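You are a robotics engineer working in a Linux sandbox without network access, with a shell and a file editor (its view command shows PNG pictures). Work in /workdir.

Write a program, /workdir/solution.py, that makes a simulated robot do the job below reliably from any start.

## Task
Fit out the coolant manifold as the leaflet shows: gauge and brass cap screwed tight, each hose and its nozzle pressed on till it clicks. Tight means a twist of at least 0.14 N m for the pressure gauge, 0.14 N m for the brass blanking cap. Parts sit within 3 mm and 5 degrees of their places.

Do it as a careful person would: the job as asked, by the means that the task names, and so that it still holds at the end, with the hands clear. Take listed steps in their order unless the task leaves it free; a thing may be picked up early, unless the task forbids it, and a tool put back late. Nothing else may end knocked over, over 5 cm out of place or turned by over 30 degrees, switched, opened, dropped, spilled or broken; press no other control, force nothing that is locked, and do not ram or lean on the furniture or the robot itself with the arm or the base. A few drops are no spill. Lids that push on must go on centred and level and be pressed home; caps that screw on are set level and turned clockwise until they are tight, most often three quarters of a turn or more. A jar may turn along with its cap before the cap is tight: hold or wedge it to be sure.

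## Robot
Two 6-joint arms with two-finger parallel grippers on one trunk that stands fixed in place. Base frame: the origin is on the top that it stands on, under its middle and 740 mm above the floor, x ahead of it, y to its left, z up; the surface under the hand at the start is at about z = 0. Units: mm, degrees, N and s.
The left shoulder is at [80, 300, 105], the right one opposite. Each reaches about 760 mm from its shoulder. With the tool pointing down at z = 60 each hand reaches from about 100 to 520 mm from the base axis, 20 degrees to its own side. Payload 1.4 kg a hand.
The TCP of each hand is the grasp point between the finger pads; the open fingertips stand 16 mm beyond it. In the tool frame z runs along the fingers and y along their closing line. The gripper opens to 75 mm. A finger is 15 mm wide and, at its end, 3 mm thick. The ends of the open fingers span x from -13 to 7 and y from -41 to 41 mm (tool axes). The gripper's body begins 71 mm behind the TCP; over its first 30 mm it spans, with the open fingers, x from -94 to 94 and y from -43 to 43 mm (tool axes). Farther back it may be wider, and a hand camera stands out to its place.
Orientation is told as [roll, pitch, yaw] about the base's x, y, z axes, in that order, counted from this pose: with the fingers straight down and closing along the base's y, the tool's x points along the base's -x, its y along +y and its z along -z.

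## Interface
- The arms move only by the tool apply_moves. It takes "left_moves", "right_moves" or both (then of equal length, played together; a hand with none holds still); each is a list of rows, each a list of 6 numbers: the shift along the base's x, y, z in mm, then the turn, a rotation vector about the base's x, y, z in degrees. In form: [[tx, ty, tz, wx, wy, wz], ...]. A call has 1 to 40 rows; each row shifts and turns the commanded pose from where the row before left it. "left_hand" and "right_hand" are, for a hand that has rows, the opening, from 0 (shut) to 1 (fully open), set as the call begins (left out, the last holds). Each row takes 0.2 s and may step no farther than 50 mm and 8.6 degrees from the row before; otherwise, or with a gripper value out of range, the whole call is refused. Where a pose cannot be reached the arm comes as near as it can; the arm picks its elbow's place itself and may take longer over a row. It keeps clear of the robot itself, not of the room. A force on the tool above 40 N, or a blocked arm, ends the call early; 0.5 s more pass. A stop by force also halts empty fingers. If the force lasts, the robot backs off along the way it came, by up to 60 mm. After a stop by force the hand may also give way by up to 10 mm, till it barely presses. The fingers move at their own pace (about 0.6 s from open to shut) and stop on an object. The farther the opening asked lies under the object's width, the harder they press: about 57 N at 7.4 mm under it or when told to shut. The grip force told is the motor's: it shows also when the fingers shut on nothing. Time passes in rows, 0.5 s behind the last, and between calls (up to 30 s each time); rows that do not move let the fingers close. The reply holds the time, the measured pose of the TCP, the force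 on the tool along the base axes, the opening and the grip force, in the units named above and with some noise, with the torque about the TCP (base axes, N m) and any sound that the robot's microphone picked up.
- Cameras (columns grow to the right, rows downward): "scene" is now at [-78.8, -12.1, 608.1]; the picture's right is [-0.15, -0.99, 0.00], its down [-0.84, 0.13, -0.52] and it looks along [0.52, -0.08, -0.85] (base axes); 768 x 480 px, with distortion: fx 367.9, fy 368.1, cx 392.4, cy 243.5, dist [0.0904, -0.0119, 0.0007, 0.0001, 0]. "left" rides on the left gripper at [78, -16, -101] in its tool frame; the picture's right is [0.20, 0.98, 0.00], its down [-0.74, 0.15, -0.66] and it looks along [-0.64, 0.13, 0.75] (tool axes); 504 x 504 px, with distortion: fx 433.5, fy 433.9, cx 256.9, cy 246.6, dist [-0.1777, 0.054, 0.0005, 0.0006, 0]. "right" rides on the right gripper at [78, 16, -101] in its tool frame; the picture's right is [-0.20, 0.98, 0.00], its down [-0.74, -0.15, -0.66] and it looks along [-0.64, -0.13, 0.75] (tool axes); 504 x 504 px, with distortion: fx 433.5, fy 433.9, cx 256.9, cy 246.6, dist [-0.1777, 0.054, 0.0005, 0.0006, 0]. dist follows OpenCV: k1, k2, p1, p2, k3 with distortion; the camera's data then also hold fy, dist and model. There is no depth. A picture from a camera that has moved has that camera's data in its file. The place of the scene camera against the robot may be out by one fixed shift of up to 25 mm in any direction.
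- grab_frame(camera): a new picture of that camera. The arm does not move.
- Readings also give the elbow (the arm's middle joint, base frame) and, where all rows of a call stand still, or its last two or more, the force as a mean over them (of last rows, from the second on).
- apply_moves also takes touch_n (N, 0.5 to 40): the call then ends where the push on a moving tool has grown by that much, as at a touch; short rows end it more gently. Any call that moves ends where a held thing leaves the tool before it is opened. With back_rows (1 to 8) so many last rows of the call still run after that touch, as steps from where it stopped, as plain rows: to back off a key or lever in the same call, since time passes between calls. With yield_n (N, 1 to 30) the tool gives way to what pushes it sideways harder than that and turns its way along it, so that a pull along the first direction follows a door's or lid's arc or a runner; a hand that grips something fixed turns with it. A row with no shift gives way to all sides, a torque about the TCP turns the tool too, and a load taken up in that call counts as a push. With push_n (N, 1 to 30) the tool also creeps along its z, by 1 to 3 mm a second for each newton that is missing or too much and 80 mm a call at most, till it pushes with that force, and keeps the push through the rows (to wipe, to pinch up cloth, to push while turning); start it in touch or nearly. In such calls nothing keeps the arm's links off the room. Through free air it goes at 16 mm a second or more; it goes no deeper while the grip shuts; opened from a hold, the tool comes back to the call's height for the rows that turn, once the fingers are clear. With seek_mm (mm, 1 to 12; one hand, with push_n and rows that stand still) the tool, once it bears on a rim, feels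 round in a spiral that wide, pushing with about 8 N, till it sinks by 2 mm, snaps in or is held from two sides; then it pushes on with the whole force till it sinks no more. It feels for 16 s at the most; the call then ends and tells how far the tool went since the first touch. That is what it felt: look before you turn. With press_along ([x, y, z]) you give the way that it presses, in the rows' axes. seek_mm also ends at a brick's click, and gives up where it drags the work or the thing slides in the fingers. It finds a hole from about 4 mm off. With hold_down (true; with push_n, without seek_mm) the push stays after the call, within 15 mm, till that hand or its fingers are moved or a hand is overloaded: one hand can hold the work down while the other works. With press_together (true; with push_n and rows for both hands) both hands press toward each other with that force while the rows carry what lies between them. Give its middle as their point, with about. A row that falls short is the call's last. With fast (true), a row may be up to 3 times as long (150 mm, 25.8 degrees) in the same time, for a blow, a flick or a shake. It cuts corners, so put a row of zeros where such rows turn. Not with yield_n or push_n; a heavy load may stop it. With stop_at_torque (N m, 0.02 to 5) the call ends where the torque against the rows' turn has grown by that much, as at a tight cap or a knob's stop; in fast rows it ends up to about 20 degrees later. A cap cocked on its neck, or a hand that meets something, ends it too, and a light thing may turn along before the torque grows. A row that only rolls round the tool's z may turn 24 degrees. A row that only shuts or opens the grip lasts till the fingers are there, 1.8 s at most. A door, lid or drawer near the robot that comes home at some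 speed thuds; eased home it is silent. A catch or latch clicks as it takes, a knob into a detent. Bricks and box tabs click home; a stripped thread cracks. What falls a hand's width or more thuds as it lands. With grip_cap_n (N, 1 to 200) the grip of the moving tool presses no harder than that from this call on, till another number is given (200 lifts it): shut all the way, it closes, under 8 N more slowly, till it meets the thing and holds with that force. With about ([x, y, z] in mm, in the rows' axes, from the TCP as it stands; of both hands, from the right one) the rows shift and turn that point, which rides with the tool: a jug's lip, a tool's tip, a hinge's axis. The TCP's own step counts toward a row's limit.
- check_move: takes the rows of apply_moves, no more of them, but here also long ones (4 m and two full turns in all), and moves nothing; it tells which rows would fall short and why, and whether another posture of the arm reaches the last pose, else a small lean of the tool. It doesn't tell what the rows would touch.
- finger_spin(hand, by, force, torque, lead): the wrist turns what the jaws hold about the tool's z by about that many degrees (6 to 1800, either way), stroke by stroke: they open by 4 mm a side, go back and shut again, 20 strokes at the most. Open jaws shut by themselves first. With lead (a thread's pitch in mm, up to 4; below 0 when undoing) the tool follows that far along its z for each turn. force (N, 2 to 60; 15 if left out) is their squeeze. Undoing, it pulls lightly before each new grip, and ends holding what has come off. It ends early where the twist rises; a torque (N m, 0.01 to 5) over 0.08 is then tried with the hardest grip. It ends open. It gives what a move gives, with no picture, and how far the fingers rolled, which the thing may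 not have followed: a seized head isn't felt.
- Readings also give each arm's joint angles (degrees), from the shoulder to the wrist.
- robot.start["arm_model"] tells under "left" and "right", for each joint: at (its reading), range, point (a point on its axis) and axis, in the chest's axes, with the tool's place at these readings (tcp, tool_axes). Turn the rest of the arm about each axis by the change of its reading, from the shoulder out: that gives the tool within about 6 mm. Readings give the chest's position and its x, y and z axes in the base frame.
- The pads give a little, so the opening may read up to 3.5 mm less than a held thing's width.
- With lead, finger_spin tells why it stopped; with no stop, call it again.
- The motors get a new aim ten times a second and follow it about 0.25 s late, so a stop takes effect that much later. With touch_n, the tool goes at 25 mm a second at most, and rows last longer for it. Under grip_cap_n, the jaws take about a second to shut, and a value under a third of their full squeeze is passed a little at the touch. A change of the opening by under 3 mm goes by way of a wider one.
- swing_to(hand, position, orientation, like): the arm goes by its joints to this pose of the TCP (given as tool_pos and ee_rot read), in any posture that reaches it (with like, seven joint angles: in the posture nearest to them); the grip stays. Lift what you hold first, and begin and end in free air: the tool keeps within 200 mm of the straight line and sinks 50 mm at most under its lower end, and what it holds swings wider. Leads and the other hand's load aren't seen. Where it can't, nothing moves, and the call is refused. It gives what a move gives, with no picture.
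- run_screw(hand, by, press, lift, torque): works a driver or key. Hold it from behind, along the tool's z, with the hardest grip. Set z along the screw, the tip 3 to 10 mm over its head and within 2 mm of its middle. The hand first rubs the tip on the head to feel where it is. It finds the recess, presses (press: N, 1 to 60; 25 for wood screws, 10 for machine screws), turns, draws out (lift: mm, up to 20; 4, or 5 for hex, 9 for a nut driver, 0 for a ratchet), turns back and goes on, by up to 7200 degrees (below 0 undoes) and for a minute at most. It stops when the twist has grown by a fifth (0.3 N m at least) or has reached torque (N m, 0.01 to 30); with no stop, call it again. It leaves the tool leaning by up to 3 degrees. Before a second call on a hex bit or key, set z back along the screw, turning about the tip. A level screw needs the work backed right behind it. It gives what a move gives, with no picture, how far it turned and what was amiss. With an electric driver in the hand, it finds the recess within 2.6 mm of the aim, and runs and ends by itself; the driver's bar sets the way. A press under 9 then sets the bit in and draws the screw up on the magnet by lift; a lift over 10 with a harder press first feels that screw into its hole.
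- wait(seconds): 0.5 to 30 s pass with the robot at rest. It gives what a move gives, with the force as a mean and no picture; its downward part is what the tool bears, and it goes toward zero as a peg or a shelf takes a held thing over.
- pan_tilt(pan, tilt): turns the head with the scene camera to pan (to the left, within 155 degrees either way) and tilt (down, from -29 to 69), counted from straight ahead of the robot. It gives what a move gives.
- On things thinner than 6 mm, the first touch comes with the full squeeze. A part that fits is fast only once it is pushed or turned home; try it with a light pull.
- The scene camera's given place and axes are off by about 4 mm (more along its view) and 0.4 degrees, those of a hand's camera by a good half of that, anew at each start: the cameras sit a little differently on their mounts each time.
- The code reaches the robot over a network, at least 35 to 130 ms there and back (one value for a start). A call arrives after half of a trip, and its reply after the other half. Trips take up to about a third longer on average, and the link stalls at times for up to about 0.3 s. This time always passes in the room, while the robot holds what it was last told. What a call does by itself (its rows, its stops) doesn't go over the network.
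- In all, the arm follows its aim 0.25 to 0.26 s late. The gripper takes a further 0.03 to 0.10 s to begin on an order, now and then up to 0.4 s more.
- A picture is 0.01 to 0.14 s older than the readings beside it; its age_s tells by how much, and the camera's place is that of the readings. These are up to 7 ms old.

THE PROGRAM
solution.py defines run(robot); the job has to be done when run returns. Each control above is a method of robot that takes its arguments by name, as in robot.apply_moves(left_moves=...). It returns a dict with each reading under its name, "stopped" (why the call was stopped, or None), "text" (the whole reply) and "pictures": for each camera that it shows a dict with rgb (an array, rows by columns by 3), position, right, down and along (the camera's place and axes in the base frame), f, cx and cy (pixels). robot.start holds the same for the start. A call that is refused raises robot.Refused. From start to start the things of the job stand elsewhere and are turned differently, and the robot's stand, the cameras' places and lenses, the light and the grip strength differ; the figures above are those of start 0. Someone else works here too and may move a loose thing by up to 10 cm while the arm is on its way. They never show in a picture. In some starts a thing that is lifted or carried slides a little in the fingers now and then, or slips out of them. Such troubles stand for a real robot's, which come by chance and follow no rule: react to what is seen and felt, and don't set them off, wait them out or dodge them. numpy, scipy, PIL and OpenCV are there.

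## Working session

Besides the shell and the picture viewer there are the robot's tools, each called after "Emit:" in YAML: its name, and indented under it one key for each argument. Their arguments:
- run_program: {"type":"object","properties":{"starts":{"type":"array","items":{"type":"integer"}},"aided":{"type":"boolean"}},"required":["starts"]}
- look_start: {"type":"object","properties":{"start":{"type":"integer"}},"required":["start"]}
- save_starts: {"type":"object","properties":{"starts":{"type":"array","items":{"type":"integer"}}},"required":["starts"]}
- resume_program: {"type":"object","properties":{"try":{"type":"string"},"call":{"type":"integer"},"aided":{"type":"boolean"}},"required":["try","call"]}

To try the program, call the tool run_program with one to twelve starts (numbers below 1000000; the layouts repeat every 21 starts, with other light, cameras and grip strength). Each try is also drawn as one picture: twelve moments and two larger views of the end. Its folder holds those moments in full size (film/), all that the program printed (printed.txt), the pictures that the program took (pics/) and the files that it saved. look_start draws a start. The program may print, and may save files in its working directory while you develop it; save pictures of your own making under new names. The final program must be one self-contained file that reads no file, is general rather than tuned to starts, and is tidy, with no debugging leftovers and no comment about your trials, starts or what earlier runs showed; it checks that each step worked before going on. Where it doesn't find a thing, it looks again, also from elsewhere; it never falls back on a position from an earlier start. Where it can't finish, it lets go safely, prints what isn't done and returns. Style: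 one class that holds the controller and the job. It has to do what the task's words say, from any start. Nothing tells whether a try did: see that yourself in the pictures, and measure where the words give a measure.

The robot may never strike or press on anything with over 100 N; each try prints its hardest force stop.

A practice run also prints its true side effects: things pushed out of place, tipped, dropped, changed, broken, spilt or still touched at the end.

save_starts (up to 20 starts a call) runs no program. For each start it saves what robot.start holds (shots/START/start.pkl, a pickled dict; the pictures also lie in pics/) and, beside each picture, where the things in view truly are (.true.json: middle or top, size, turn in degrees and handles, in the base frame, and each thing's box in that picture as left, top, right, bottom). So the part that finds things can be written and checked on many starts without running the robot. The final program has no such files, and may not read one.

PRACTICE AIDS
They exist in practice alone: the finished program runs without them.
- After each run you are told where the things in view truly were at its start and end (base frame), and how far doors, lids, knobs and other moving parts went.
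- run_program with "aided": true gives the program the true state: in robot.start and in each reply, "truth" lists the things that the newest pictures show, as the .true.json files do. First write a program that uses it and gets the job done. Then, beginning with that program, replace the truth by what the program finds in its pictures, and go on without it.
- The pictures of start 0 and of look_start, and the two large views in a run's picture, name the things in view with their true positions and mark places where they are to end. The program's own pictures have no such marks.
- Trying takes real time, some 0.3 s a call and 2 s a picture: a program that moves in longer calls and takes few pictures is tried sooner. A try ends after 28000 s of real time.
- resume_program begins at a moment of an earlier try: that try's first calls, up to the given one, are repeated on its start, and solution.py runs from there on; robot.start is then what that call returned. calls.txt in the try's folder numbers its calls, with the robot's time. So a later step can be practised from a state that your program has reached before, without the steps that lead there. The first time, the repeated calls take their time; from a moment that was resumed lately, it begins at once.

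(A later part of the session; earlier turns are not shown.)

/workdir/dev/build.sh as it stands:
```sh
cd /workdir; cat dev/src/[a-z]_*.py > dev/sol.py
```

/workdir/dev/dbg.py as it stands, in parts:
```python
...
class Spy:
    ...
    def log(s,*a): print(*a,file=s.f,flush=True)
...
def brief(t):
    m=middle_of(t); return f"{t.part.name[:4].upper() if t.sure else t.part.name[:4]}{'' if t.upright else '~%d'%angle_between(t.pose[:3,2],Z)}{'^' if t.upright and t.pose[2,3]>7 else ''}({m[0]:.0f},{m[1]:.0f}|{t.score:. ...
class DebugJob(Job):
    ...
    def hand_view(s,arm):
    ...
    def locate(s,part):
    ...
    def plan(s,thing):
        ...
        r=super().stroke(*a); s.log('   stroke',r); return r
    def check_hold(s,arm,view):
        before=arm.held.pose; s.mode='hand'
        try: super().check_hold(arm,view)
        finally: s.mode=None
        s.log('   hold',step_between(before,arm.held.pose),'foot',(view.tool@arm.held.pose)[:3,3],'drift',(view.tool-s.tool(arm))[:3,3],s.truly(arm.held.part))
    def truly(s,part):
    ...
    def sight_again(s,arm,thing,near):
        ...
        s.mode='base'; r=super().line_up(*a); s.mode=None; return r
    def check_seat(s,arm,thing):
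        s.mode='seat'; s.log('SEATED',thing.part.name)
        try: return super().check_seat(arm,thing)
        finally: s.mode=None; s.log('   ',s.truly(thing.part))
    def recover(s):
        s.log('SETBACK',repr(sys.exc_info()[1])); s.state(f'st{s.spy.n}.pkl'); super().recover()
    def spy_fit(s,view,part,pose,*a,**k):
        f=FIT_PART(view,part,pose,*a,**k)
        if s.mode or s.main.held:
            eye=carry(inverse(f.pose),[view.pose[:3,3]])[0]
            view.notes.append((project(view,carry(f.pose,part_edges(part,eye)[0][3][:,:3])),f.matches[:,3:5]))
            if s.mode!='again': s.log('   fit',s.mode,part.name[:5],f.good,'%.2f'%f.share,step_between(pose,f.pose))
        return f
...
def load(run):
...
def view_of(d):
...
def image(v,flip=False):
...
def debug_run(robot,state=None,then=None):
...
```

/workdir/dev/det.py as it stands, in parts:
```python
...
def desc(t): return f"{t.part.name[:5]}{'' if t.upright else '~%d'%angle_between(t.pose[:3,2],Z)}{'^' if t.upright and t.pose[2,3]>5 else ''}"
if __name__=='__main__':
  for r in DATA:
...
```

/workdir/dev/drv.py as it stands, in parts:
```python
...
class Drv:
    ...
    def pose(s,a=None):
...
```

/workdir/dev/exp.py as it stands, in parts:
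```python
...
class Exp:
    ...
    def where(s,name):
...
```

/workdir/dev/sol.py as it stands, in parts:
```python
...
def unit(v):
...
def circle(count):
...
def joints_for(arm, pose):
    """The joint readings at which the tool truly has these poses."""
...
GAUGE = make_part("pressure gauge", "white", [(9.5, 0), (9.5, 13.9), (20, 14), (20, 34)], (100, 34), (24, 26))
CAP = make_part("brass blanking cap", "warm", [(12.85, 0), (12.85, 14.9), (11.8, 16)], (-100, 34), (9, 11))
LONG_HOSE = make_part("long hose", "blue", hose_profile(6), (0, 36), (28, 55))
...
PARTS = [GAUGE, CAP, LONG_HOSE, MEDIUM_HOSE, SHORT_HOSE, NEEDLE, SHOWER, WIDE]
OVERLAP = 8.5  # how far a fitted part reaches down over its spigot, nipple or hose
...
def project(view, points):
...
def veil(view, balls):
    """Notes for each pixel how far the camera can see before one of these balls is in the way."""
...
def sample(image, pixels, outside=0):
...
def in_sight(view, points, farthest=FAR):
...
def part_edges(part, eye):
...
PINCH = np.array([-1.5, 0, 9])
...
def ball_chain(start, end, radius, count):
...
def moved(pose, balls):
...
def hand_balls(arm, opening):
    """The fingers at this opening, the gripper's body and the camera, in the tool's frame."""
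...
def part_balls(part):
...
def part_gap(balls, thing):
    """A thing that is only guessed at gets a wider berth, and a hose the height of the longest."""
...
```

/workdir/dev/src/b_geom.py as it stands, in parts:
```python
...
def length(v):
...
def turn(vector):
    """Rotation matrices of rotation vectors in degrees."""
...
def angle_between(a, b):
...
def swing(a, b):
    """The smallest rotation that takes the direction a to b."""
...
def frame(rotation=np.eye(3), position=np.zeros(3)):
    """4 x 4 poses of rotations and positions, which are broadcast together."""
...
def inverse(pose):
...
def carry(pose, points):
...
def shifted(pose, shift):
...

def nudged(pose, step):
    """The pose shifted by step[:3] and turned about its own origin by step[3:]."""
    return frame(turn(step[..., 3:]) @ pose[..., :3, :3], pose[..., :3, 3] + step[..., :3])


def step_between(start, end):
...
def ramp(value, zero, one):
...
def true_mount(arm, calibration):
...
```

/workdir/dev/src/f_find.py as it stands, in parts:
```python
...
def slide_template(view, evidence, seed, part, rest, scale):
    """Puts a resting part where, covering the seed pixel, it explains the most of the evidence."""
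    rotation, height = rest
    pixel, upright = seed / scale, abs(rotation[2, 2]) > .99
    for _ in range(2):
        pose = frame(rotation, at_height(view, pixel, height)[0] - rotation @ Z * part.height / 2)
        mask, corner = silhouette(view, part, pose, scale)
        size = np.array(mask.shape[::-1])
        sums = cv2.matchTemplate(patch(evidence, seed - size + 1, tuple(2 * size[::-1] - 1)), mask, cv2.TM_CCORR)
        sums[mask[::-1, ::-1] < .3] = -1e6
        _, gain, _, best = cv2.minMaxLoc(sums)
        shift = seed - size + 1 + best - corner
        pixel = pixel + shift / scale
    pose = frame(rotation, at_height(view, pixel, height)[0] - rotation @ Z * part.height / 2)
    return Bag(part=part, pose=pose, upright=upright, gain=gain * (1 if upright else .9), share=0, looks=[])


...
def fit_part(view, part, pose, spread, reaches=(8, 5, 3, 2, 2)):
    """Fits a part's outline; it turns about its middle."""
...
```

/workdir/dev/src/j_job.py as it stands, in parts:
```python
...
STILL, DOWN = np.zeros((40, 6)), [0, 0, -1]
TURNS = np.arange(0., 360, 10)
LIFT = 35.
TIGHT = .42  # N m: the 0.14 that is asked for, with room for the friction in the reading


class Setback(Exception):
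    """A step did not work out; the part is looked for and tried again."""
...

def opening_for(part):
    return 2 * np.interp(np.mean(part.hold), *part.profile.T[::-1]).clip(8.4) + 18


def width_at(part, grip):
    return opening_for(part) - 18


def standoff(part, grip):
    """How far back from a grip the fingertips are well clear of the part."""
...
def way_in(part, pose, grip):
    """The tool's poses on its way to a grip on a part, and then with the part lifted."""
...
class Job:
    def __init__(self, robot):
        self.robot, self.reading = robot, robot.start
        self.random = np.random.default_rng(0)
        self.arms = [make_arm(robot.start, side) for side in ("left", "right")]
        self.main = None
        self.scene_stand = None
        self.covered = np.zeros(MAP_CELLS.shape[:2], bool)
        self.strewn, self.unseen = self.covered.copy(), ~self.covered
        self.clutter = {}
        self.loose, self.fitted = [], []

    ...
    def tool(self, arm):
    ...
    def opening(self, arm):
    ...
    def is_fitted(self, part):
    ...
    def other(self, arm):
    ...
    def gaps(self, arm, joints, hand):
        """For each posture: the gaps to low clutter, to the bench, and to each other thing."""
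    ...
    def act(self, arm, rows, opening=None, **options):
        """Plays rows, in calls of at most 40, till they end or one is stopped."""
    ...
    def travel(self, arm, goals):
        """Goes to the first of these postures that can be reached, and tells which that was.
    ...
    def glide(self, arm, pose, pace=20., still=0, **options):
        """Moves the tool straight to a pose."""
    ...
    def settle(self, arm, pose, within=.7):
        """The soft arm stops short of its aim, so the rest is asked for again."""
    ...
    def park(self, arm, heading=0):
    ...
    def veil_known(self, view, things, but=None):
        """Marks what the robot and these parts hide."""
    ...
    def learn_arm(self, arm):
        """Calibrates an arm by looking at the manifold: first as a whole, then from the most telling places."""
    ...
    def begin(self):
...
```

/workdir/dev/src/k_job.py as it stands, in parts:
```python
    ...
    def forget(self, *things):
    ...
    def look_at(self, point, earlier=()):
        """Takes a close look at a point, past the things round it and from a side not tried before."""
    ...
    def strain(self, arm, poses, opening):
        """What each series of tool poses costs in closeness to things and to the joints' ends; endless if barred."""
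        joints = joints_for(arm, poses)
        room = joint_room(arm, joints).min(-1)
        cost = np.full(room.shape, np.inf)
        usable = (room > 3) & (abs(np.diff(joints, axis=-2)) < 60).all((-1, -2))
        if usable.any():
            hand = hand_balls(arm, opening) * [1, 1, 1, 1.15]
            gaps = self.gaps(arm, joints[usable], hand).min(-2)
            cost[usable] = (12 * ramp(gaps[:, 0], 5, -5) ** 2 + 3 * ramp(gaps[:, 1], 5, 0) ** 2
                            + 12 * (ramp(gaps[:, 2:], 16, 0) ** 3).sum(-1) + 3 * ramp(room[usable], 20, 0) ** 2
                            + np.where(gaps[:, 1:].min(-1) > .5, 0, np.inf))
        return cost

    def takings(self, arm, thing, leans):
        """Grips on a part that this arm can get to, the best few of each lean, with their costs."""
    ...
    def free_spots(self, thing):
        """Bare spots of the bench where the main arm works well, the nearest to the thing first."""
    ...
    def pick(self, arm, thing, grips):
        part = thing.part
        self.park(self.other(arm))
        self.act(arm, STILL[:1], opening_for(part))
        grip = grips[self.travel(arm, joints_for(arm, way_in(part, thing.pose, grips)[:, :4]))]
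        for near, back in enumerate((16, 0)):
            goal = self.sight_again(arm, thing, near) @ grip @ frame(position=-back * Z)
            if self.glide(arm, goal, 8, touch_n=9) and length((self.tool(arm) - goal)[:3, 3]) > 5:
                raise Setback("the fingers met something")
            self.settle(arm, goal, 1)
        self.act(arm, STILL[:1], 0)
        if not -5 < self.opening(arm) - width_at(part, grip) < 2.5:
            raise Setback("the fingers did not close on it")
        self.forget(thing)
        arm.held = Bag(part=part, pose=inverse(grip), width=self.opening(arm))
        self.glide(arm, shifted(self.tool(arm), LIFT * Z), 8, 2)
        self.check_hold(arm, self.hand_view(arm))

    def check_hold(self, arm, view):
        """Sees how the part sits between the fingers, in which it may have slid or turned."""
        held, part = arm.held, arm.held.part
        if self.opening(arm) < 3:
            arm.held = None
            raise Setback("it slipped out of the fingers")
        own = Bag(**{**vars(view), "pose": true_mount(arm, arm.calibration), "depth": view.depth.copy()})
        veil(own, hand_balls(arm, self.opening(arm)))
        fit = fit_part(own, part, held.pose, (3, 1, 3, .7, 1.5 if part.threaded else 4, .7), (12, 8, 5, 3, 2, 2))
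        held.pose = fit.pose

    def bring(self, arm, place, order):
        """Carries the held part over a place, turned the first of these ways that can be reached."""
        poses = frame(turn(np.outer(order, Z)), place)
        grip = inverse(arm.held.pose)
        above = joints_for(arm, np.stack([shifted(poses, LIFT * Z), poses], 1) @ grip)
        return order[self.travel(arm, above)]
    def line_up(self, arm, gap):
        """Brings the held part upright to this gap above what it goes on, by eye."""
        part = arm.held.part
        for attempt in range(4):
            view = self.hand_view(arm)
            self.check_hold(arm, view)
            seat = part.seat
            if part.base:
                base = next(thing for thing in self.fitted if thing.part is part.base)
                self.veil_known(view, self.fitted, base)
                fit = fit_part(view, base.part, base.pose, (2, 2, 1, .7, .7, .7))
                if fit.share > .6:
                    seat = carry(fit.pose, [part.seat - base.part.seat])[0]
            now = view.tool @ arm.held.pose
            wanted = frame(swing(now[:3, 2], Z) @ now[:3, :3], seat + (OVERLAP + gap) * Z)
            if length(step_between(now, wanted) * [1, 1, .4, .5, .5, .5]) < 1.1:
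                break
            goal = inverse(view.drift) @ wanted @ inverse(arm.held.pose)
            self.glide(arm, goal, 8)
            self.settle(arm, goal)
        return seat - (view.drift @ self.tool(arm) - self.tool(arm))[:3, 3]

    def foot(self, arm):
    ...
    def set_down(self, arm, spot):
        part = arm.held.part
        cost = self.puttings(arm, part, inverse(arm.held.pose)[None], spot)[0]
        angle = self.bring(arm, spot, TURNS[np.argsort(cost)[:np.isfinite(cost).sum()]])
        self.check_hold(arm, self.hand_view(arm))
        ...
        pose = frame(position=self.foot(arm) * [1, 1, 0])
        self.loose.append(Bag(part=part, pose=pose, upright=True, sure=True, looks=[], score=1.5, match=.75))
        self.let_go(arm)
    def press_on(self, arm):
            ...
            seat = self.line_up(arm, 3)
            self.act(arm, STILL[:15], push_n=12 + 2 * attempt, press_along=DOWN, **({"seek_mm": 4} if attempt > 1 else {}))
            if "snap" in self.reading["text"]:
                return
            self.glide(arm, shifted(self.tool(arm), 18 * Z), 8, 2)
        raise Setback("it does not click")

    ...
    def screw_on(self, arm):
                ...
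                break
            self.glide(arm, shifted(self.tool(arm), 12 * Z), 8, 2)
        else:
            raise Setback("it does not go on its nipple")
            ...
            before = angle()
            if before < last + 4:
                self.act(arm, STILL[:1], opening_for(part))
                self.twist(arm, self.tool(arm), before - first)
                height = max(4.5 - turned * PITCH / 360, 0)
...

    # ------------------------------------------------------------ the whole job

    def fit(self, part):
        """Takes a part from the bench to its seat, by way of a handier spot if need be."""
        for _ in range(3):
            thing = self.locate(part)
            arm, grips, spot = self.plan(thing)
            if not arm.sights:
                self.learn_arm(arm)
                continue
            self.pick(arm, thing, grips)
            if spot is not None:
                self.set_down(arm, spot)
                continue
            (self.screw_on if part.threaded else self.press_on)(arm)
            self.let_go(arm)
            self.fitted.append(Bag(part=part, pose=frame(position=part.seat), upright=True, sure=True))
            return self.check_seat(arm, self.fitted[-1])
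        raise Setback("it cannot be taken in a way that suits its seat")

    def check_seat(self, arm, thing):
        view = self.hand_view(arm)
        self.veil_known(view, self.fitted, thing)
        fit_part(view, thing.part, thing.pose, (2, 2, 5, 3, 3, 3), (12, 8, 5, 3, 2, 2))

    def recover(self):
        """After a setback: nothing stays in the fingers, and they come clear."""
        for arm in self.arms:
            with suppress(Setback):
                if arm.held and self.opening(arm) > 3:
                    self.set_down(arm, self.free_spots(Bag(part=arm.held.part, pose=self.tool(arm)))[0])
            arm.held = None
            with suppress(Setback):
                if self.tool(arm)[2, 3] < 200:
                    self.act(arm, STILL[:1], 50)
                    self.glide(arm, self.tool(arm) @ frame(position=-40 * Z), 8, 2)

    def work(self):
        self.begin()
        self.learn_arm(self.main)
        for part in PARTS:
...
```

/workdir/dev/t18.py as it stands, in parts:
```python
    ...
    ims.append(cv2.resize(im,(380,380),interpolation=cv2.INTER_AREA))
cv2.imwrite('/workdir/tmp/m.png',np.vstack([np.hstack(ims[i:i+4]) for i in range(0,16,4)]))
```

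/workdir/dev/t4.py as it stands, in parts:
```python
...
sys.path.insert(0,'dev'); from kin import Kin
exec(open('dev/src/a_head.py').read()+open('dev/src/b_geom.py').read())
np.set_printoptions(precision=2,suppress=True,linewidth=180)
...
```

```bash
cd /workdir/dev; cat > vw.py <<'E'
"""vw.py RUN k1 k2 ... [-full]: views with the fits drawn in"""
from dbg import *
def draw(d,size=500,full=False,label=''):
    v=view_of(d); im=image(v); N=d['view'] if not full else d['view']
    hand=d['kind']!='scene'
    if N and not full:
        P=np.vstack([n[0] for n in N]); P=P[((P>0)&(P<504)).all(1)]; c=(P.min(0)+P.max(0))/2; h=max(np.ptp(P,axis=0).max()/2+15,60)
    else: c=np.array(im.shape[1::-1])/2; h=c.max()
    k=size/2/h*(-1 if hand else 1); A=np.array([[k,0,size/2-k*c[0]],[0,k,size/2-k*c[1]]])
    im=cv2.warpAffine(im,A,(size,size),flags=cv2.INTER_CUBIC if abs(k)>1 else cv2.INTER_AREA)
    for model,found in N[-2:]:
        for x in model@A[:,:2].T+A[:,2]: cv2.circle(im,tuple((x*4).round().astype(int)),4,(0,255,0),-1,cv2.LINE_AA,2)
        for x in found@A[:,:2].T+A[:,2]: cv2.circle(im,tuple((x*4).round().astype(int)),4,(255,0,255),-1,cv2.LINE_AA,2)
    cv2.putText(im,label,(4,18),0,.6,(0,255,255),2); return im
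if __name__=='__main__':
    a=[x for x in sys.argv[1:] if x[0]!='-']; full='-full' in sys.argv; ims=[]
    for x in a:
        if not x.isdigit() or len(x)==3 and x[0]=='0': V=load(x); continue
        ims.append(draw(V[int(x)],500 if len(a)<8 else 380,full,x))
    n=3 if len(a)<8 else 4
    while len(ims)%n and len(ims)>n: ims.append(0*ims[0])
    cv2.imwrite('/workdir/tmp/m.png',np.vstack([np.hstack(ims[i:i+n]) for i in range(0,len(ims),n)]))
E
grep -A1 "view" ../runs/022_start0/log.txt | grep -B1 "fit hand \(showe\|wide\)\|fit seat" | grep view | awk '{printf $3" "}'; python3 vw.py 022 24 31 34 35 51 52 69 72 79 84 87 91
```

```text
16 26 35 44 52 63 70 71 72 73 74 75 76 77 78 79 84 85 86 87 88 89 90 91 
```

View /workdir/tmp/m.png

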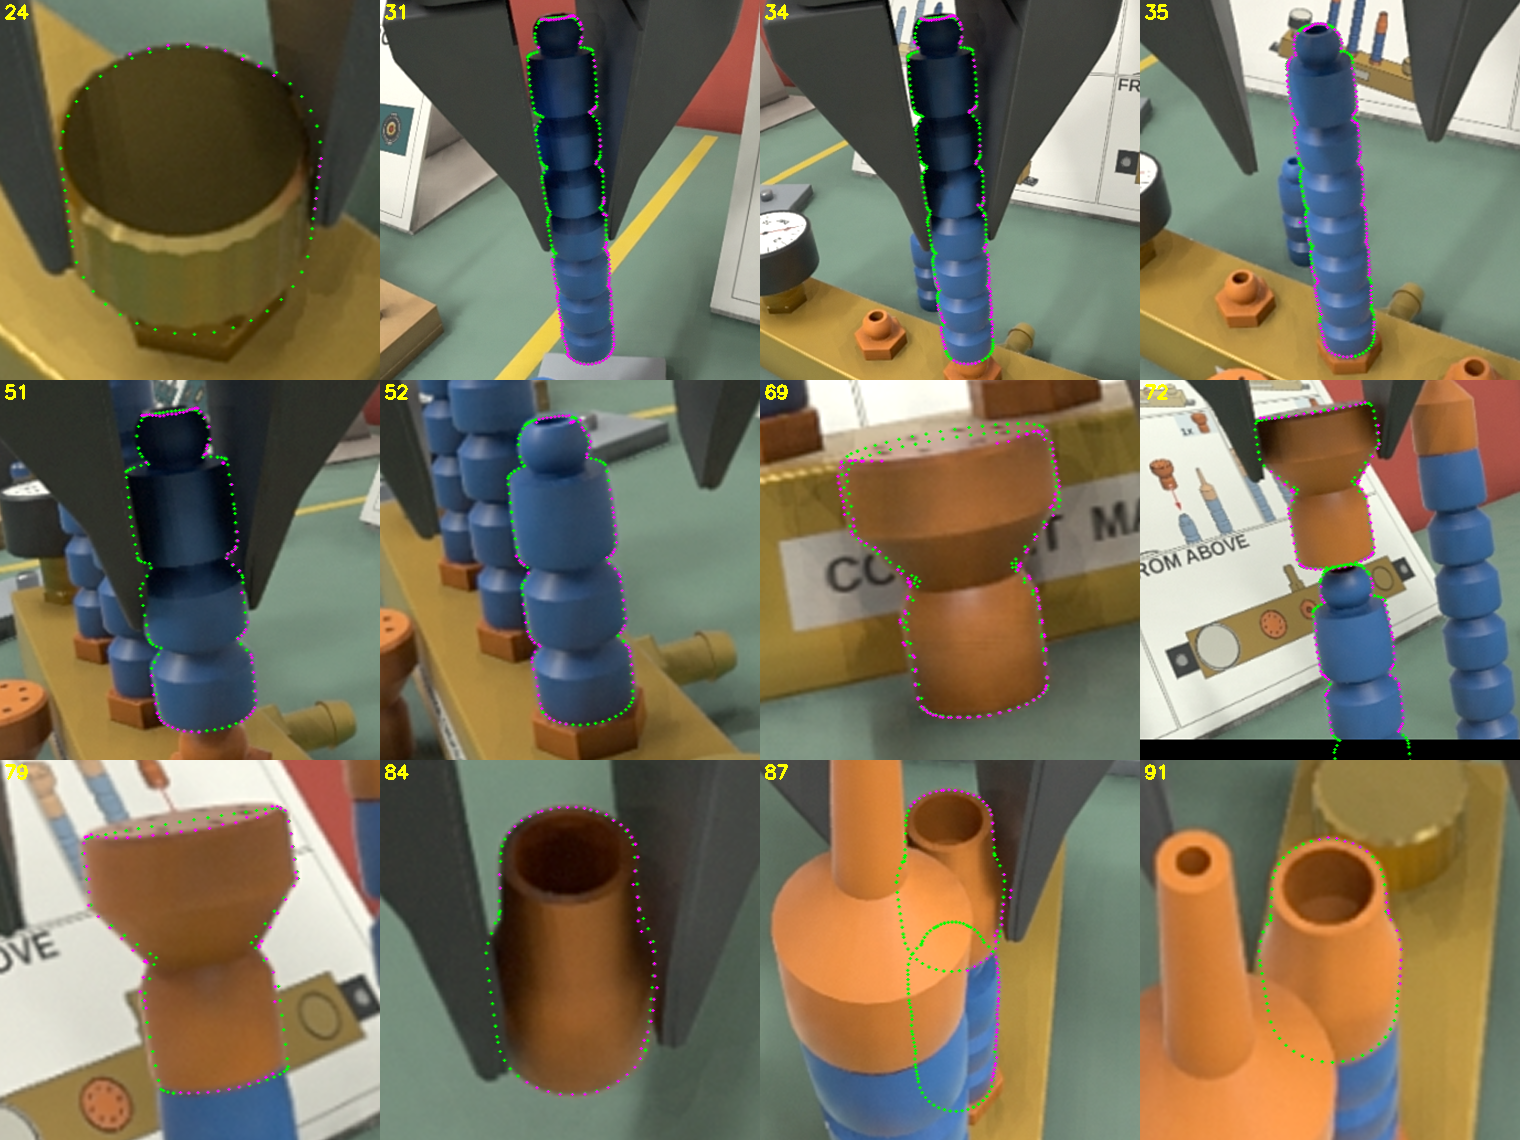

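```bash
cd /workdir; cat > dev/ed.py <<'E'
def sub(f,a,b,n=1):
    f='/workdir/dev/'+f; s=open(f).read(); assert s.count(a)==n,(f,a,s.count(a)); open(f,'w').write(s.replace(a,b))
def method(f,name,text):
    """replaces a method (or a top-level function) by text"""
    import re
    f='/workdir/dev/'+f; s=open(f).read(); m=re.search(r'^( *)def '+name+r'\(',s,re.M); ind=m.group(1)
    e=re.search(r'\n\n+(?= {0,%d}\S)'%len(ind),s[m.start():]); end=m.start()+e.start()+1 if e else len(s)
    open(f,'w').write(s[:m.start()]+text.strip('\n')+'\n'+s[end:] if text else s[:m.start()]+s[end+1:])
E
cd dev; python3 - <<'E'
from ed import *
f='src/k_job.py'
method(f,'check_hold','''
    def check_hold(self, arm, view):
        """Sees how the part sits between the fingers, in which it may have slid or turned."""
        held, part = arm.held, arm.held.part
        if self.opening(arm) < 3:
            arm.held = None
            raise Setback("it slipped out of the fingers")
        own = Bag(**{**vars(view), "pose": true_mount(arm, arm.calibration), "depth": view.depth.copy()})
        veil(own, hand_balls(arm, self.opening(arm)))
        steady = fit_part(own, part, held.pose, held.spread, (7, 4, 3, 2, 2))
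        pinch = frame(position=PINCH)
        slips = nudged(pinch, SLIPS) @ inverse(pinch) @ held.pose
        slid = max((fit_part(own, part, pose, (4, 1, 4, 1, 6, 1), (10, 6, 4, 3, 2, 2)) for pose in slips),
                   key=lambda fit: fit.good)
        held.pose, held.spread = (slid if slid.good > 1.2 * steady.good + 5 else steady).pose, np.full(6, .1)
''')
sub(f,"width=self.opening(arm))","spread=(1.5, .7, 1.5, .5, .6 if thing.upright else 4, .5))")
method(f,'let_go','''
    def ease(self, arm):
        """Takes the strain off the held part and stands it upright, for the arm bends as it presses."""
        for _ in range(7):
            now, force = self.tool(arm) @ arm.held.pose, self.force(arm)
            if length(force) < 3 and angle_between(now[:3, 2], Z) < .8:
                break
            goal = shifted(upright(now, now[:3, 3]) @ inverse(arm.held.pose), .8 * force * (length(force) > 2))
            self.glide(arm, goal, 8, 2)

    def let_go(self, arm):
        """Opens, and draws the fingers back the way they point."""
        part, grip = arm.held.part, inverse(arm.held.pose)
        self.ease(arm)
        self.act(arm, STILL[:1], opening_for(part))
        arm.held = None
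        self.glide(arm, self.tool(arm) @ frame(position=-standoff(part, grip) * Z), 8, 2)
''')
sub(f,"wanted = frame(swing(now[:3, 2], Z) @ now[:3, :3], seat + (OVERLAP + gap) * Z)","wanted = upright(now, seat + (OVERLAP + gap) * Z)")
sub(f,"[1, 1, .4, .5, .5, .5]) < 1.1","[1, 1, .4, .5, .5, .5]) < 1.3")
sub(f,"push_n=12 + 2 * attempt","push_n=15 + 2 * attempt")
sub(f,'''            self.glide(arm, shifted(self.tool(arm), 18 * Z), 8, 2)
''','''            self.ease(arm)
            self.glide(arm, shifted(self.tool(arm), 12 * Z), 8, 2)
''')
sub(f,'''            self.glide(arm, shifted(self.tool(arm), 12 * Z), 8, 2)
        else:''','''            self.ease(arm)
            self.glide(arm, shifted(self.tool(arm), 10 * Z), 8, 2)
        else:''')
sub(f,'''            if before < last + 4:
''','''            if before < last + 4:
                self.ease(arm)
''')
sub(f,'''                            + np.where(gaps[:, 1:].min(-1) > .5, 0, np.inf))
''','''                            + np.where(gaps[:, 1:].min(-1) > .5, 0, np.inf))
            sight = moved(poses[usable][:, 3], ball_chain(arm.mount[:3, 3], PINCH, 6, 12)[2:9])
            cost[usable] += sum(3 * ramp(part_gap(sight, thing), 6, -4) for thing in self.loose + self.fitted)
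''')
f='src/j_job.py'
sub(f,'''LIFT = 35.
''','''LIFT = 35.
SLIPS = np.array([[x, 0, z, 0, tilt, 0.] for x, z, tilt in
                  ((0, 0, 0), (0, 6, 0), (0, -5, 0), (5, 3, 0), (-5, 0, 0), (0, 0, 10), (0, 0, -10))])
''')
sub('src/b_geom.py','''def nudged(''','''def upright(pose, position):
    """The pose with its z stood up the shortest way, at this position."""
    return frame(swing(pose[:3, 2], Z) @ pose[:3, :3], position)


def nudged(''')
sub('src/f_find.py',"pixel, upright = seed","pixel, stands = seed"); sub('src/f_find.py',"upright=upright, gain=gain * (1 if upright else .9)","stands=stands, gain=gain * (1 if stands else .9)")
import glob
for g in glob.glob('src/*.py')+['dbg.py','det.py']:
    s=open(g).read(); s=s.replace('.upright','.stands').replace('upright=True','stands=True'); open(g,'w').write(s)
# debug: log only the fits that matter
sub('dbg.py',"""        if s.mode or s.main.held:
            eye""","""        if s.mode=='hand': s.fits.append((f,view))
        elif s.mode or s.main.held:
            eye""")
sub('dbg.py',"before=arm.held.pose; s.mode='hand'","before=arm.held.pose; s.mode='hand'; s.fits=[]")
sub('dbg.py',"""        s.log('   hold',step_between(before,arm.held.pose),""","""        f,own=next(x for x in s.fits if x[0].pose is arm.held.pose); eye=carry(inverse(f.pose),[own.pose[:3,3]])[0]; b=max(s.fits[1:],key=lambda x:x[0].good)[0]
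        view.notes.append((project(own,carry(f.pose,part_edges(arm.held.part,eye)[0][3][:,:3])),f.matches[:,3:5]))
        s.log('   hold' if f is s.fits[0][0] else '   SLID',s.fits[0][0].good,'%.2f'%s.fits[0][0].share,b.good,step_between(before,b.pose)[[0,2,4]],step_between(before,arm.held.pose)[[0,2,4]],""")
sub('dbg.py',"'drift',(view.tool-s.tool(arm))[:3,3],","")
E
cd ..; sh dev/build.sh
cat > solution.py <<'E'
import sys; sys.path.insert(0,'/workdir/dev')
from dbg import *
def go(j):
    j.begin(); j.learn_arm(j.main); P=LONG_HOSE
    t=j.locate(P); arm,grips,spot=j.plan(t); j.pick(arm,t,grips); j.press_on(arm)
    def see(k):
        v=j.hand_view(arm); j.log('SEE',k,j.truly(P))
    see('pushed'); j.ease(arm); see('eased')
    T=j.tool(arm); c=frame(position=P.seat+4*Z)
    for w in ([0,4,0],[4,0,0],[0,0,0]):
        j.glide(arm,c@frame(turn(np.array(w,float)))@inverse(c)@T,8,2); see(f'tilt{w}')
        j.act(arm,STILL[:1],35); see('open'); j.act(arm,STILL[:1],0)
def run(robot): debug_run(robot,then=go)
E
```

```text
(no output)
```

Emit:
run_program:
  starts: [0]
  aided: true

```text
start 0: the program ran to its end; ended at 106 s after 86 calls; force stops 0; side effects: hose long is still touched; picture: runs/024_start0/film.png
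truly, at the start (base frame, mm): pressure gauge middle [188.0, -225.0, 17.0], turned 12.0 degrees; brass blanking cap middle [420.0, -483.0, 8.0], turned -177.0 degrees; long coolant hose middle [432.0, 16.0, 63.0], turned -67.0 degrees; medium coolant hose middle [383.0, -5.0, 49.0], turned -67.0 degrees; short coolant hose middle [399.0, -161.0, 25.0], turned 22.0 degrees; needle nozzle middle [420.0, -353.0, 20.0], turned 165.0 degrees; shower nozzle middle [306.0, -199.0, 16.0], turned 20.0 degrees; wide nozzle middle [198.0, -289.0, 14.0], turned 86.0 degrees; yellow collet middle [419.0, 182.0, 23.0], turned -90.0 degrees; blue collet middle [363.0, 182.0, 23.0], turned -90.0 degrees; blue collet middle [307.0, 182.0, 23.0], turned -90.0 degrees; knurled collet nut middle [255.0, 289.0, 11.0], turned -90.0 degrees; nozzle peg board middle [340.0, -425.0, 9.0], turned -90.0 degrees; ball stylus middle [419.0, 128.0, 47.0], turned -90.0 degrees; spot drill middle [363.0, 128.0, 43.0], turned -90.0 degrees; collet block middle [335.0, 155.0, 9.0], turned -90.0 degrees
truly, at the end (base frame, mm): pressure gauge middle [188.0, -225.0, 17.0], turned 12.0 degrees; brass blanking cap middle [420.0, -483.0, 8.0], turned -177.0 degrees; long coolant hose middle [340.0, -220.0, 89.0], turned -68.0 degrees; medium coolant hose middle [383.0, -5.0, 49.0], turned -67.0 degrees; short coolant hose middle [399.0, -161.0, 25.0], turned 22.0 degrees; needle nozzle middle [420.0, -353.0, 20.0], turned 165.0 degrees; shower nozzle middle [306.0, -199.0, 16.0], turned 20.0 degrees; wide nozzle middle [198.0, -289.0, 14.0], turned 86.0 degrees; nozzle peg board middle [340.0, -425.0, 9.0], turned -90.0 degrees; hose peg board middle [358.0, -15.0, 9.0], turned -67.0 degrees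; coolant manifold leaflet middle [609.0, -212.0, 133.0], turned -89.0 degrees; spot drill middle [363.0, 128.0, 43.0], turned -90.0 degrees; engraving point middle [307.0, 128.0, 42.0], turned -90.0 degrees; ball stylus middle [419.0, 128.0, 47.0], turned -90.0 degrees; edge finder middle [251.0, 128.0, 45.0], turned -90.0 degrees; collet block middle [335.0, 155.0, 9.0], turned -90.0 degrees
```

```bash
cd /workdir; f=$(ls -d runs/024*)/log.txt; grep "hold\|SLID" $f | cut -c1-200; sed -n '/snap/,$p' $f | grep -v " view " | cut -c1-200
```

```text
   hold 119 0.82 123 [ 0.7 -2.4 -1.2] [ 0.7 -1.9 -0.4] foot [ 93.6 234.5  43.7] ('true', [431.0, 14.0, 95.0], 0, -68.0)
   hold 120 0.81 128 [ 0.2 -0.9 -0.7] [-0.  -0.1  0. ] foot [-0.9  2.  73. ] ('true', [337.0, -218.0, 127.0], 1, -68.0)
   hold 108 0.74 109 [ 0.2 -1.3 -1.3] [-0.  -0.1  0. ] foot [-1.2 -0.7 47.2] ('true', [337.0, -221.0, 101.0], 1, -68.0)
   hold 107 0.72 112 [ 0.3 -1.  -0.6] [-0.  -0.1  0. ] foot [ 0.  -0.  47.4] ('true', [338.0, -220.0, 101.0], 1, -68.0)
  66 r 15 {'push_n': 15, 'press_along': [0, 0, -1]} t 90.6 p [-1.7  0.3 92.8] up [-1.6 -0. ] F [-3.2 -0.4 12.9] M [-0.18, 0.54, 0.0] o 15.0 57.3 ['heard: snap']
SEE pushed ('true', [339.0, -220.0, 89.0], 1, -68.0)
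  68 r 4  t 92.1 p [-1.2 -0.1 92.8] up [-0.6  0.2] F [-4.3 -3.7  6.6] M [0.37, -0.3, 0.2] o 14.9 56.7 
  69 r 3  t 93.3 p [-1.  -1.4 92.9] up [-0.2  0. ] F [-3.3 -0.3 -0.9] M [-0.04, -0.46, 0.12] o 14.9 57.1 
  70 r 3  t 94.4 p [-1.  -1.4 92.9] up [-0.3  0. ] F [-0.3 -0.5  0.1] M [-0.01, -0.34, 0.19] o 14.9 56.3 
SEE eased ('true', [340.0, -220.0, 89.0], 0, -68.0)
  72 r 5  t 96.1 p [-0.4 -1.  92.7] up [3.8 0.1] F [-3.4 -0.8  2.7] M [0.13, -0.36, 0.25] o 15.0 56.6 
SEE tilt[0, 4, 0] ('true', [340.0, -220.0, 89.0], 0, -68.0)
  74 r 1 {'right_hand': 0.47} t 97.2 p [-1.4 -0.4 91.5] up [ 4.2 -0. ] F [-1.3 -0.2  0.3] M [0.0, -0.04, 0.0] o 35.3 0.0 
SEE open ('true', [340.0, -220.0, 89.0], 0, -68.0)
  76 r 1 {'right_hand': 0.0} t 98.2 p [-1.1 -1.2 91.6] up [ 4.2 -0.3] F [-0.4  1.3  1. ] M [-0.23, -0.01, 0.05] o 15.2 57.0 
  77 r 6  t 100.0 p [-1.2 -1.6 91.2] up [ 1.  -3.1] F [3.6 6.4 1. ] M [-1.14, 0.41, -0.1] o 15.9 56.5 
SEE tilt[4, 0, 0] ('true', [340.0, -221.0, 89.0], 1, -68.0)
  79 r 1 {'right_hand': 0.47} t 101.0 p [-2.4 -5.9 90. ] up [ 1.2 -3.6] F [2.4 1.8 0.1] M [-0.01, -0.05, -0.04] o 34.8 0.0 
SEE open ('true', [340.0, -220.0, 89.0], 0, -68.0)
  81 r 1 {'right_hand': 0.0} t 102.1 p [-2.5 -2.  90.2] up [ 1.2 -3.3] F [2.  4.9 0.6] M [-1.12, 0.43, 0.0] o 16.0 56.7 
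  82 r 5  t 103.7 p [-2.3 -1.6 90.4] up [ 0.  -0.7] F [ 0.9  0.3 -0.2] M [-0.26, 0.0, 0.23] o 15.1 56.7 
SEE tilt[0, 0, 0] ('true', [340.0, -220.0, 89.0], 0, -68.0)
  84 r 1 {'right_hand': 0.47} t 104.7 p [-2.1 -2.7 90.4] up [ 0.1 -1.3] F [0.4 0.1 0.5] M [0.0, -0.01, 0.04] o 35.3 0.0 
SEE open ('true', [340.0, -220.0, 89.0], 0, -68.0)
  86 r 1 {'right_hand': 0.0} t 105.8 p [-2.6 -1.8 90.3] up [ 0.2 -1.4] F [1.3 2.2 0.2] M [-0.57, 0.07, 0.08] o 15.4 56.9 
real time 77 cpu 12
```

```bash
cd /workdir/dev; python3 - <<'E'
from ed import *
f='src/k_job.py'
method(f,'pick','''
    def grasp(self, arm, thing, grips):
        """Closes the fingers on a part with the first of these grips that can be reached."""
        part = thing.part
        self.park(self.other(arm))
        self.act(arm, STILL[:1], opening_for(part))
        grip = grips[self.travel(arm, joints_for(arm, way_in(part, thing.pose, grips)[:, :4]))]
        for near, back in enumerate((16, 0)):
            pose = thing.pose if self.is_fitted(part) else self.sight_again(arm, thing, near)
            goal = pose @ grip @ frame(position=-back * Z)
            if self.glide(arm, goal, 8, touch_n=9) and length((self.tool(arm) - goal)[:3, 3]) > 5:
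                raise Setback("the fingers met something")
            self.settle(arm, goal, 1)
        self.act(arm, STILL[:1], 0)
        if not -5 < self.opening(arm) - width_of(part) < 2.5:
            raise Setback("the fingers did not close on it")
        arm.held = Bag(part=part, pose=inverse(self.tool(arm)) @ pose,
                       spread=(1.5, .7, 1.5, .5, .6 if thing.stands else 4, .5))
        arm.held.pose = inverse(grip)

    def pick(self, arm, thing, grips):
        self.grasp(arm, thing, grips)
        self.forget(thing)
        self.glide(arm, shifted(self.tool(arm), LIFT * Z), 8, 2)
        self.check_hold(arm, self.hand_view(arm))
''')
sub(f,'''        arm.held = Bag(part=part, pose=inverse(self.tool(arm)) @ pose,
                       spread=(1.5, .7, 1.5, .5, .6 if thing.stands else 4, .5))
        arm.held.pose = inverse(grip)
''','''        arm.held = Bag(part=part, pose=inverse(grip), spread=(1.5, .7, 1.5, .5, .6 if thing.stands else 4, .5))
''')
sub('src/j_job.py','''def opening_for(part):
    return 2 * np.interp(np.mean(part.hold), *part.profile.T[::-1]).clip(8.4) + 18


def width_at(part, grip):
    return opening_for(part) - 18
''','''def width_of(part):
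    return 2 * part.radius


def opening_for(part):
    return width_of(part) + 18
''')
s=open(f).read(); a=s.index('    # ------------------------------------------------------------ the whole job')
s=s[:a]+'''    # ------------------------------------------------------------ the whole job

    def fit(self, part):
        """Takes a part from the bench to its seat, by way of a handier spot if need be."""
        for _ in range(4):
            thing = self.locate(part)
            arm, grips, spot = self.plan(thing)
            if not arm.sights:
                self.learn_arm(arm)
                continue
            self.pick(arm, thing, grips)
            if spot is not None:
                self.set_down(arm, spot)
                continue
            (self.screw_on if part.threaded else self.press_on)(arm)
            self.fitted.append(Bag(part=part, pose=frame(position=part.seat), stands=True, sure=True))
            self.let_go(arm)
            if self.is_gone(self.fitted[-1], [self.hand_view(arm)]):
                self.fitted.pop()
                raise Setback("it did not stay on")
            return
        raise Setback("it cannot be taken in a way that suits its seat")

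    def is_gone(self, thing, views):
        """Whether the pictures that show a fitted part's place all show it empty. Brass on brass tells nothing."""
        fills = []
        for view in views if thing.part is not CAP else ():
            self.veil_known(view, self.fitted, thing)
            points = part_balls(thing.part)[:, :3] if thing.part is not GAUGE else 12 * circle(8) + Z * GAUGE.height
            points = carry(thing.pose, points)
            shown = in_sight(view, points)
            if shown.mean() > .5:
                fills.append(sample(view.maps[thing.part.colour], project(view, points[shown])).mean())
        return max(fills, default=1) < .3

    def axis_of(self, thing, views):
        """A nozzle's axis. Each picture tells only how it leans across the line of sight."""
        normals = [.15 * X, .15 * Y]
        for view in views:
            self.veil_known(view, self.fitted, thing)
            starts = frame(turn(np.vstack([0 * Z, 7 * circle(4)])), thing.part.seat)
            fit = max((fit_part(view, thing.part, start, (2, 2, 2, 4, 4, 4)) for start in starts), key=lambda it: it.good)
            if fit.share > .55 and fit.good > 20:
                normals.append(unit(np.cross(thing.part.seat - view.pose[:3, 3], fit.pose[:3, 2])))
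        normals = np.array(normals)
        return unit(np.r_[np.linalg.lstsq(normals[:, :2], -normals[:, 2], rcond=None)[0], 1])

    def review(self):
        """Looks at the work from two sides, stands leaning nozzles up, and tells whether nothing was amiss."""
        views = []
        for _ in range(2):
            views.append(self.look_at(95 * Z, [way * view.side for view in views for way in (1, -1)]))
        gone = [thing for thing in self.fitted if self.is_gone(thing, views)]
        self.fitted = [thing for thing in self.fitted if not any(thing is lost for lost in gone)]
        self.leaning = []
        for thing in self.fitted:
            if thing.part.base:
                thing.pose = frame(swing(Z, self.axis_of(thing, views)), thing.part.seat)
                if angle_between(thing.pose[:3, 2], Z) > 2.7:
                    self.leaning.append(thing)
        return not gone and not self.leaning

    def straighten(self, thing):
        grips, cost = self.takings(self.main, thing, (0, 66))
        self.grasp(self.main, thing, grips[np.argsort(cost)])
        self.let_go(self.main)

    def recover(self):
        """After a setback: nothing stays in the fingers, and they come clear."""
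        for arm in self.arms:
            with suppress(Setback):
                if arm.held and self.opening(arm) > 3 and not self.is_fitted(arm.held.part):
                    self.set_down(arm, self.free_spots(Bag(part=arm.held.part, pose=self.tool(arm)))[0])
            arm.held = None
            with suppress(Setback):
                if self.tool(arm)[2, 3] < 200:
                    self.act(arm, STILL[:1], 50)
                    self.glide(arm, self.tool(arm) @ frame(position=-40 * Z), 8, 2)

    def attempt(self, step, *arguments):
        """Does a step; if it fails, says why and makes the hands ready to go on."""
        try:
            return step(*arguments)
        except Setback as trouble:
            print(f"Setback in {step.__name__}: {trouble}")
            self.recover()

    def work(self):
        self.begin()
        self.learn_arm(self.main)
        for _ in range(3):
            for part in PARTS:
                for _ in range(4):
                    if not self.is_fitted(part) and (not part.base or self.is_fitted(part.base)):
                        self.attempt(self.fit, part)
            if self.attempt(self.review) and len(self.fitted) == len(PARTS):
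                break
            for thing in self.leaning:
                self.attempt(self.straighten, thing)
        for arm in self.arms:
            self.attempt(self.park, arm)
        print("Not done:", [part.name for part in PARTS if not self.is_fitted(part)])


def run(robot):
    Job(robot).work()
'''
open(f,'w').write(s)
sub('src/j_job.py','self.loose, self.fitted = [], []','self.loose, self.fitted, self.leaning = [], [], []')
method('dbg.py','check_seat','''
    def is_gone(s,thing,views):
        r=super().is_gone(thing,views); s.log('SEATED' if not r else 'GONE',thing.part.name,s.truly(thing.part)); return r
    def axis_of(s,thing,views):
        s.mode='axis'; r=super().axis_of(thing,views); s.mode=None; s.log('AXIS',thing.part.name,np.degrees(r[:2]),s.truly(thing.part)); return r
''') if False else None
s=open('dbg.py').read(); a=s.index('    def check_seat'); b=s.index('    def recover')
s=s[:a]+'''    def is_gone(s,thing,views):
        r=super().is_gone(thing,views); s.log('SEATED' if not r else 'GONE',thing.part.name,s.truly(thing.part)); return r
    def axis_of(s,thing,views):
        s.mode='axis'; s.fits=[]; r=super().axis_of(thing,views); s.mode=None
        for i in range(0,len(s.fits),5):
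            f,v=max(s.fits[i:i+5],key=lambda x:x[0].good); s.log('   axisfit',f.good,'%.2f'%f.share,f.pose[:3,3]-thing.part.seat,np.degrees(f.pose[:2,2]))
            v.notes.append((project(v,carry(f.pose,part_edges(thing.part,carry(inverse(f.pose),[v.pose[:3,3]])[0])[0][3][:,:3])),f.matches[:,3:5]))
        s.log('AXIS',thing.part.name,np.degrees(r[:2]),s.truly(thing.part)); return r
    def screw_on(s,arm):
        s.turned=0; super().screw_on(arm); s.log('TIGHT turned',round(s.turned),'foot',s.foot(arm),s.reading[arm.side+'_moment'])
    def twist(s,arm,goal,angle,**k):
        a=s.tool(arm); r=super().twist(arm,goal,angle,**k)
        if angle>0: s.turned+=(-step_between(a,s.tool(arm))[5]+90)%360-90
        return r
'''+s[b:]
s=s.replace("if s.mode=='hand': s.fits","if s.mode in('hand','axis'): s.fits")
open('dbg.py','w').write(s)
E
cd ..; sh dev/build.sh
cat > solution.py <<'E'
import sys; sys.path.insert(0,'/workdir/dev')
from dbg import *
def run(robot): debug_run(robot)
E
cp solution.py dev/wrapper.py
cat > dev/sum.sh <<'E'
# sum.sh RUN : short account of each try of a run
for d in /workdir/runs/$1*; do echo "#### $(basename $d) $(tail -1 $d/log.txt)"; grep -h "SETBACK\|SLID\|GONE\|Error\|TIGHT\|AXIS\|spot \[" $d/log.txt | sed "s/('true', //; s/ nozzle//" | cut -c1-150; grep "Not done" $d/printed.txt | grep -v '\[\]'; done
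E
cd dev; python3 -c "import dbg"
```

```text
(no output)
```

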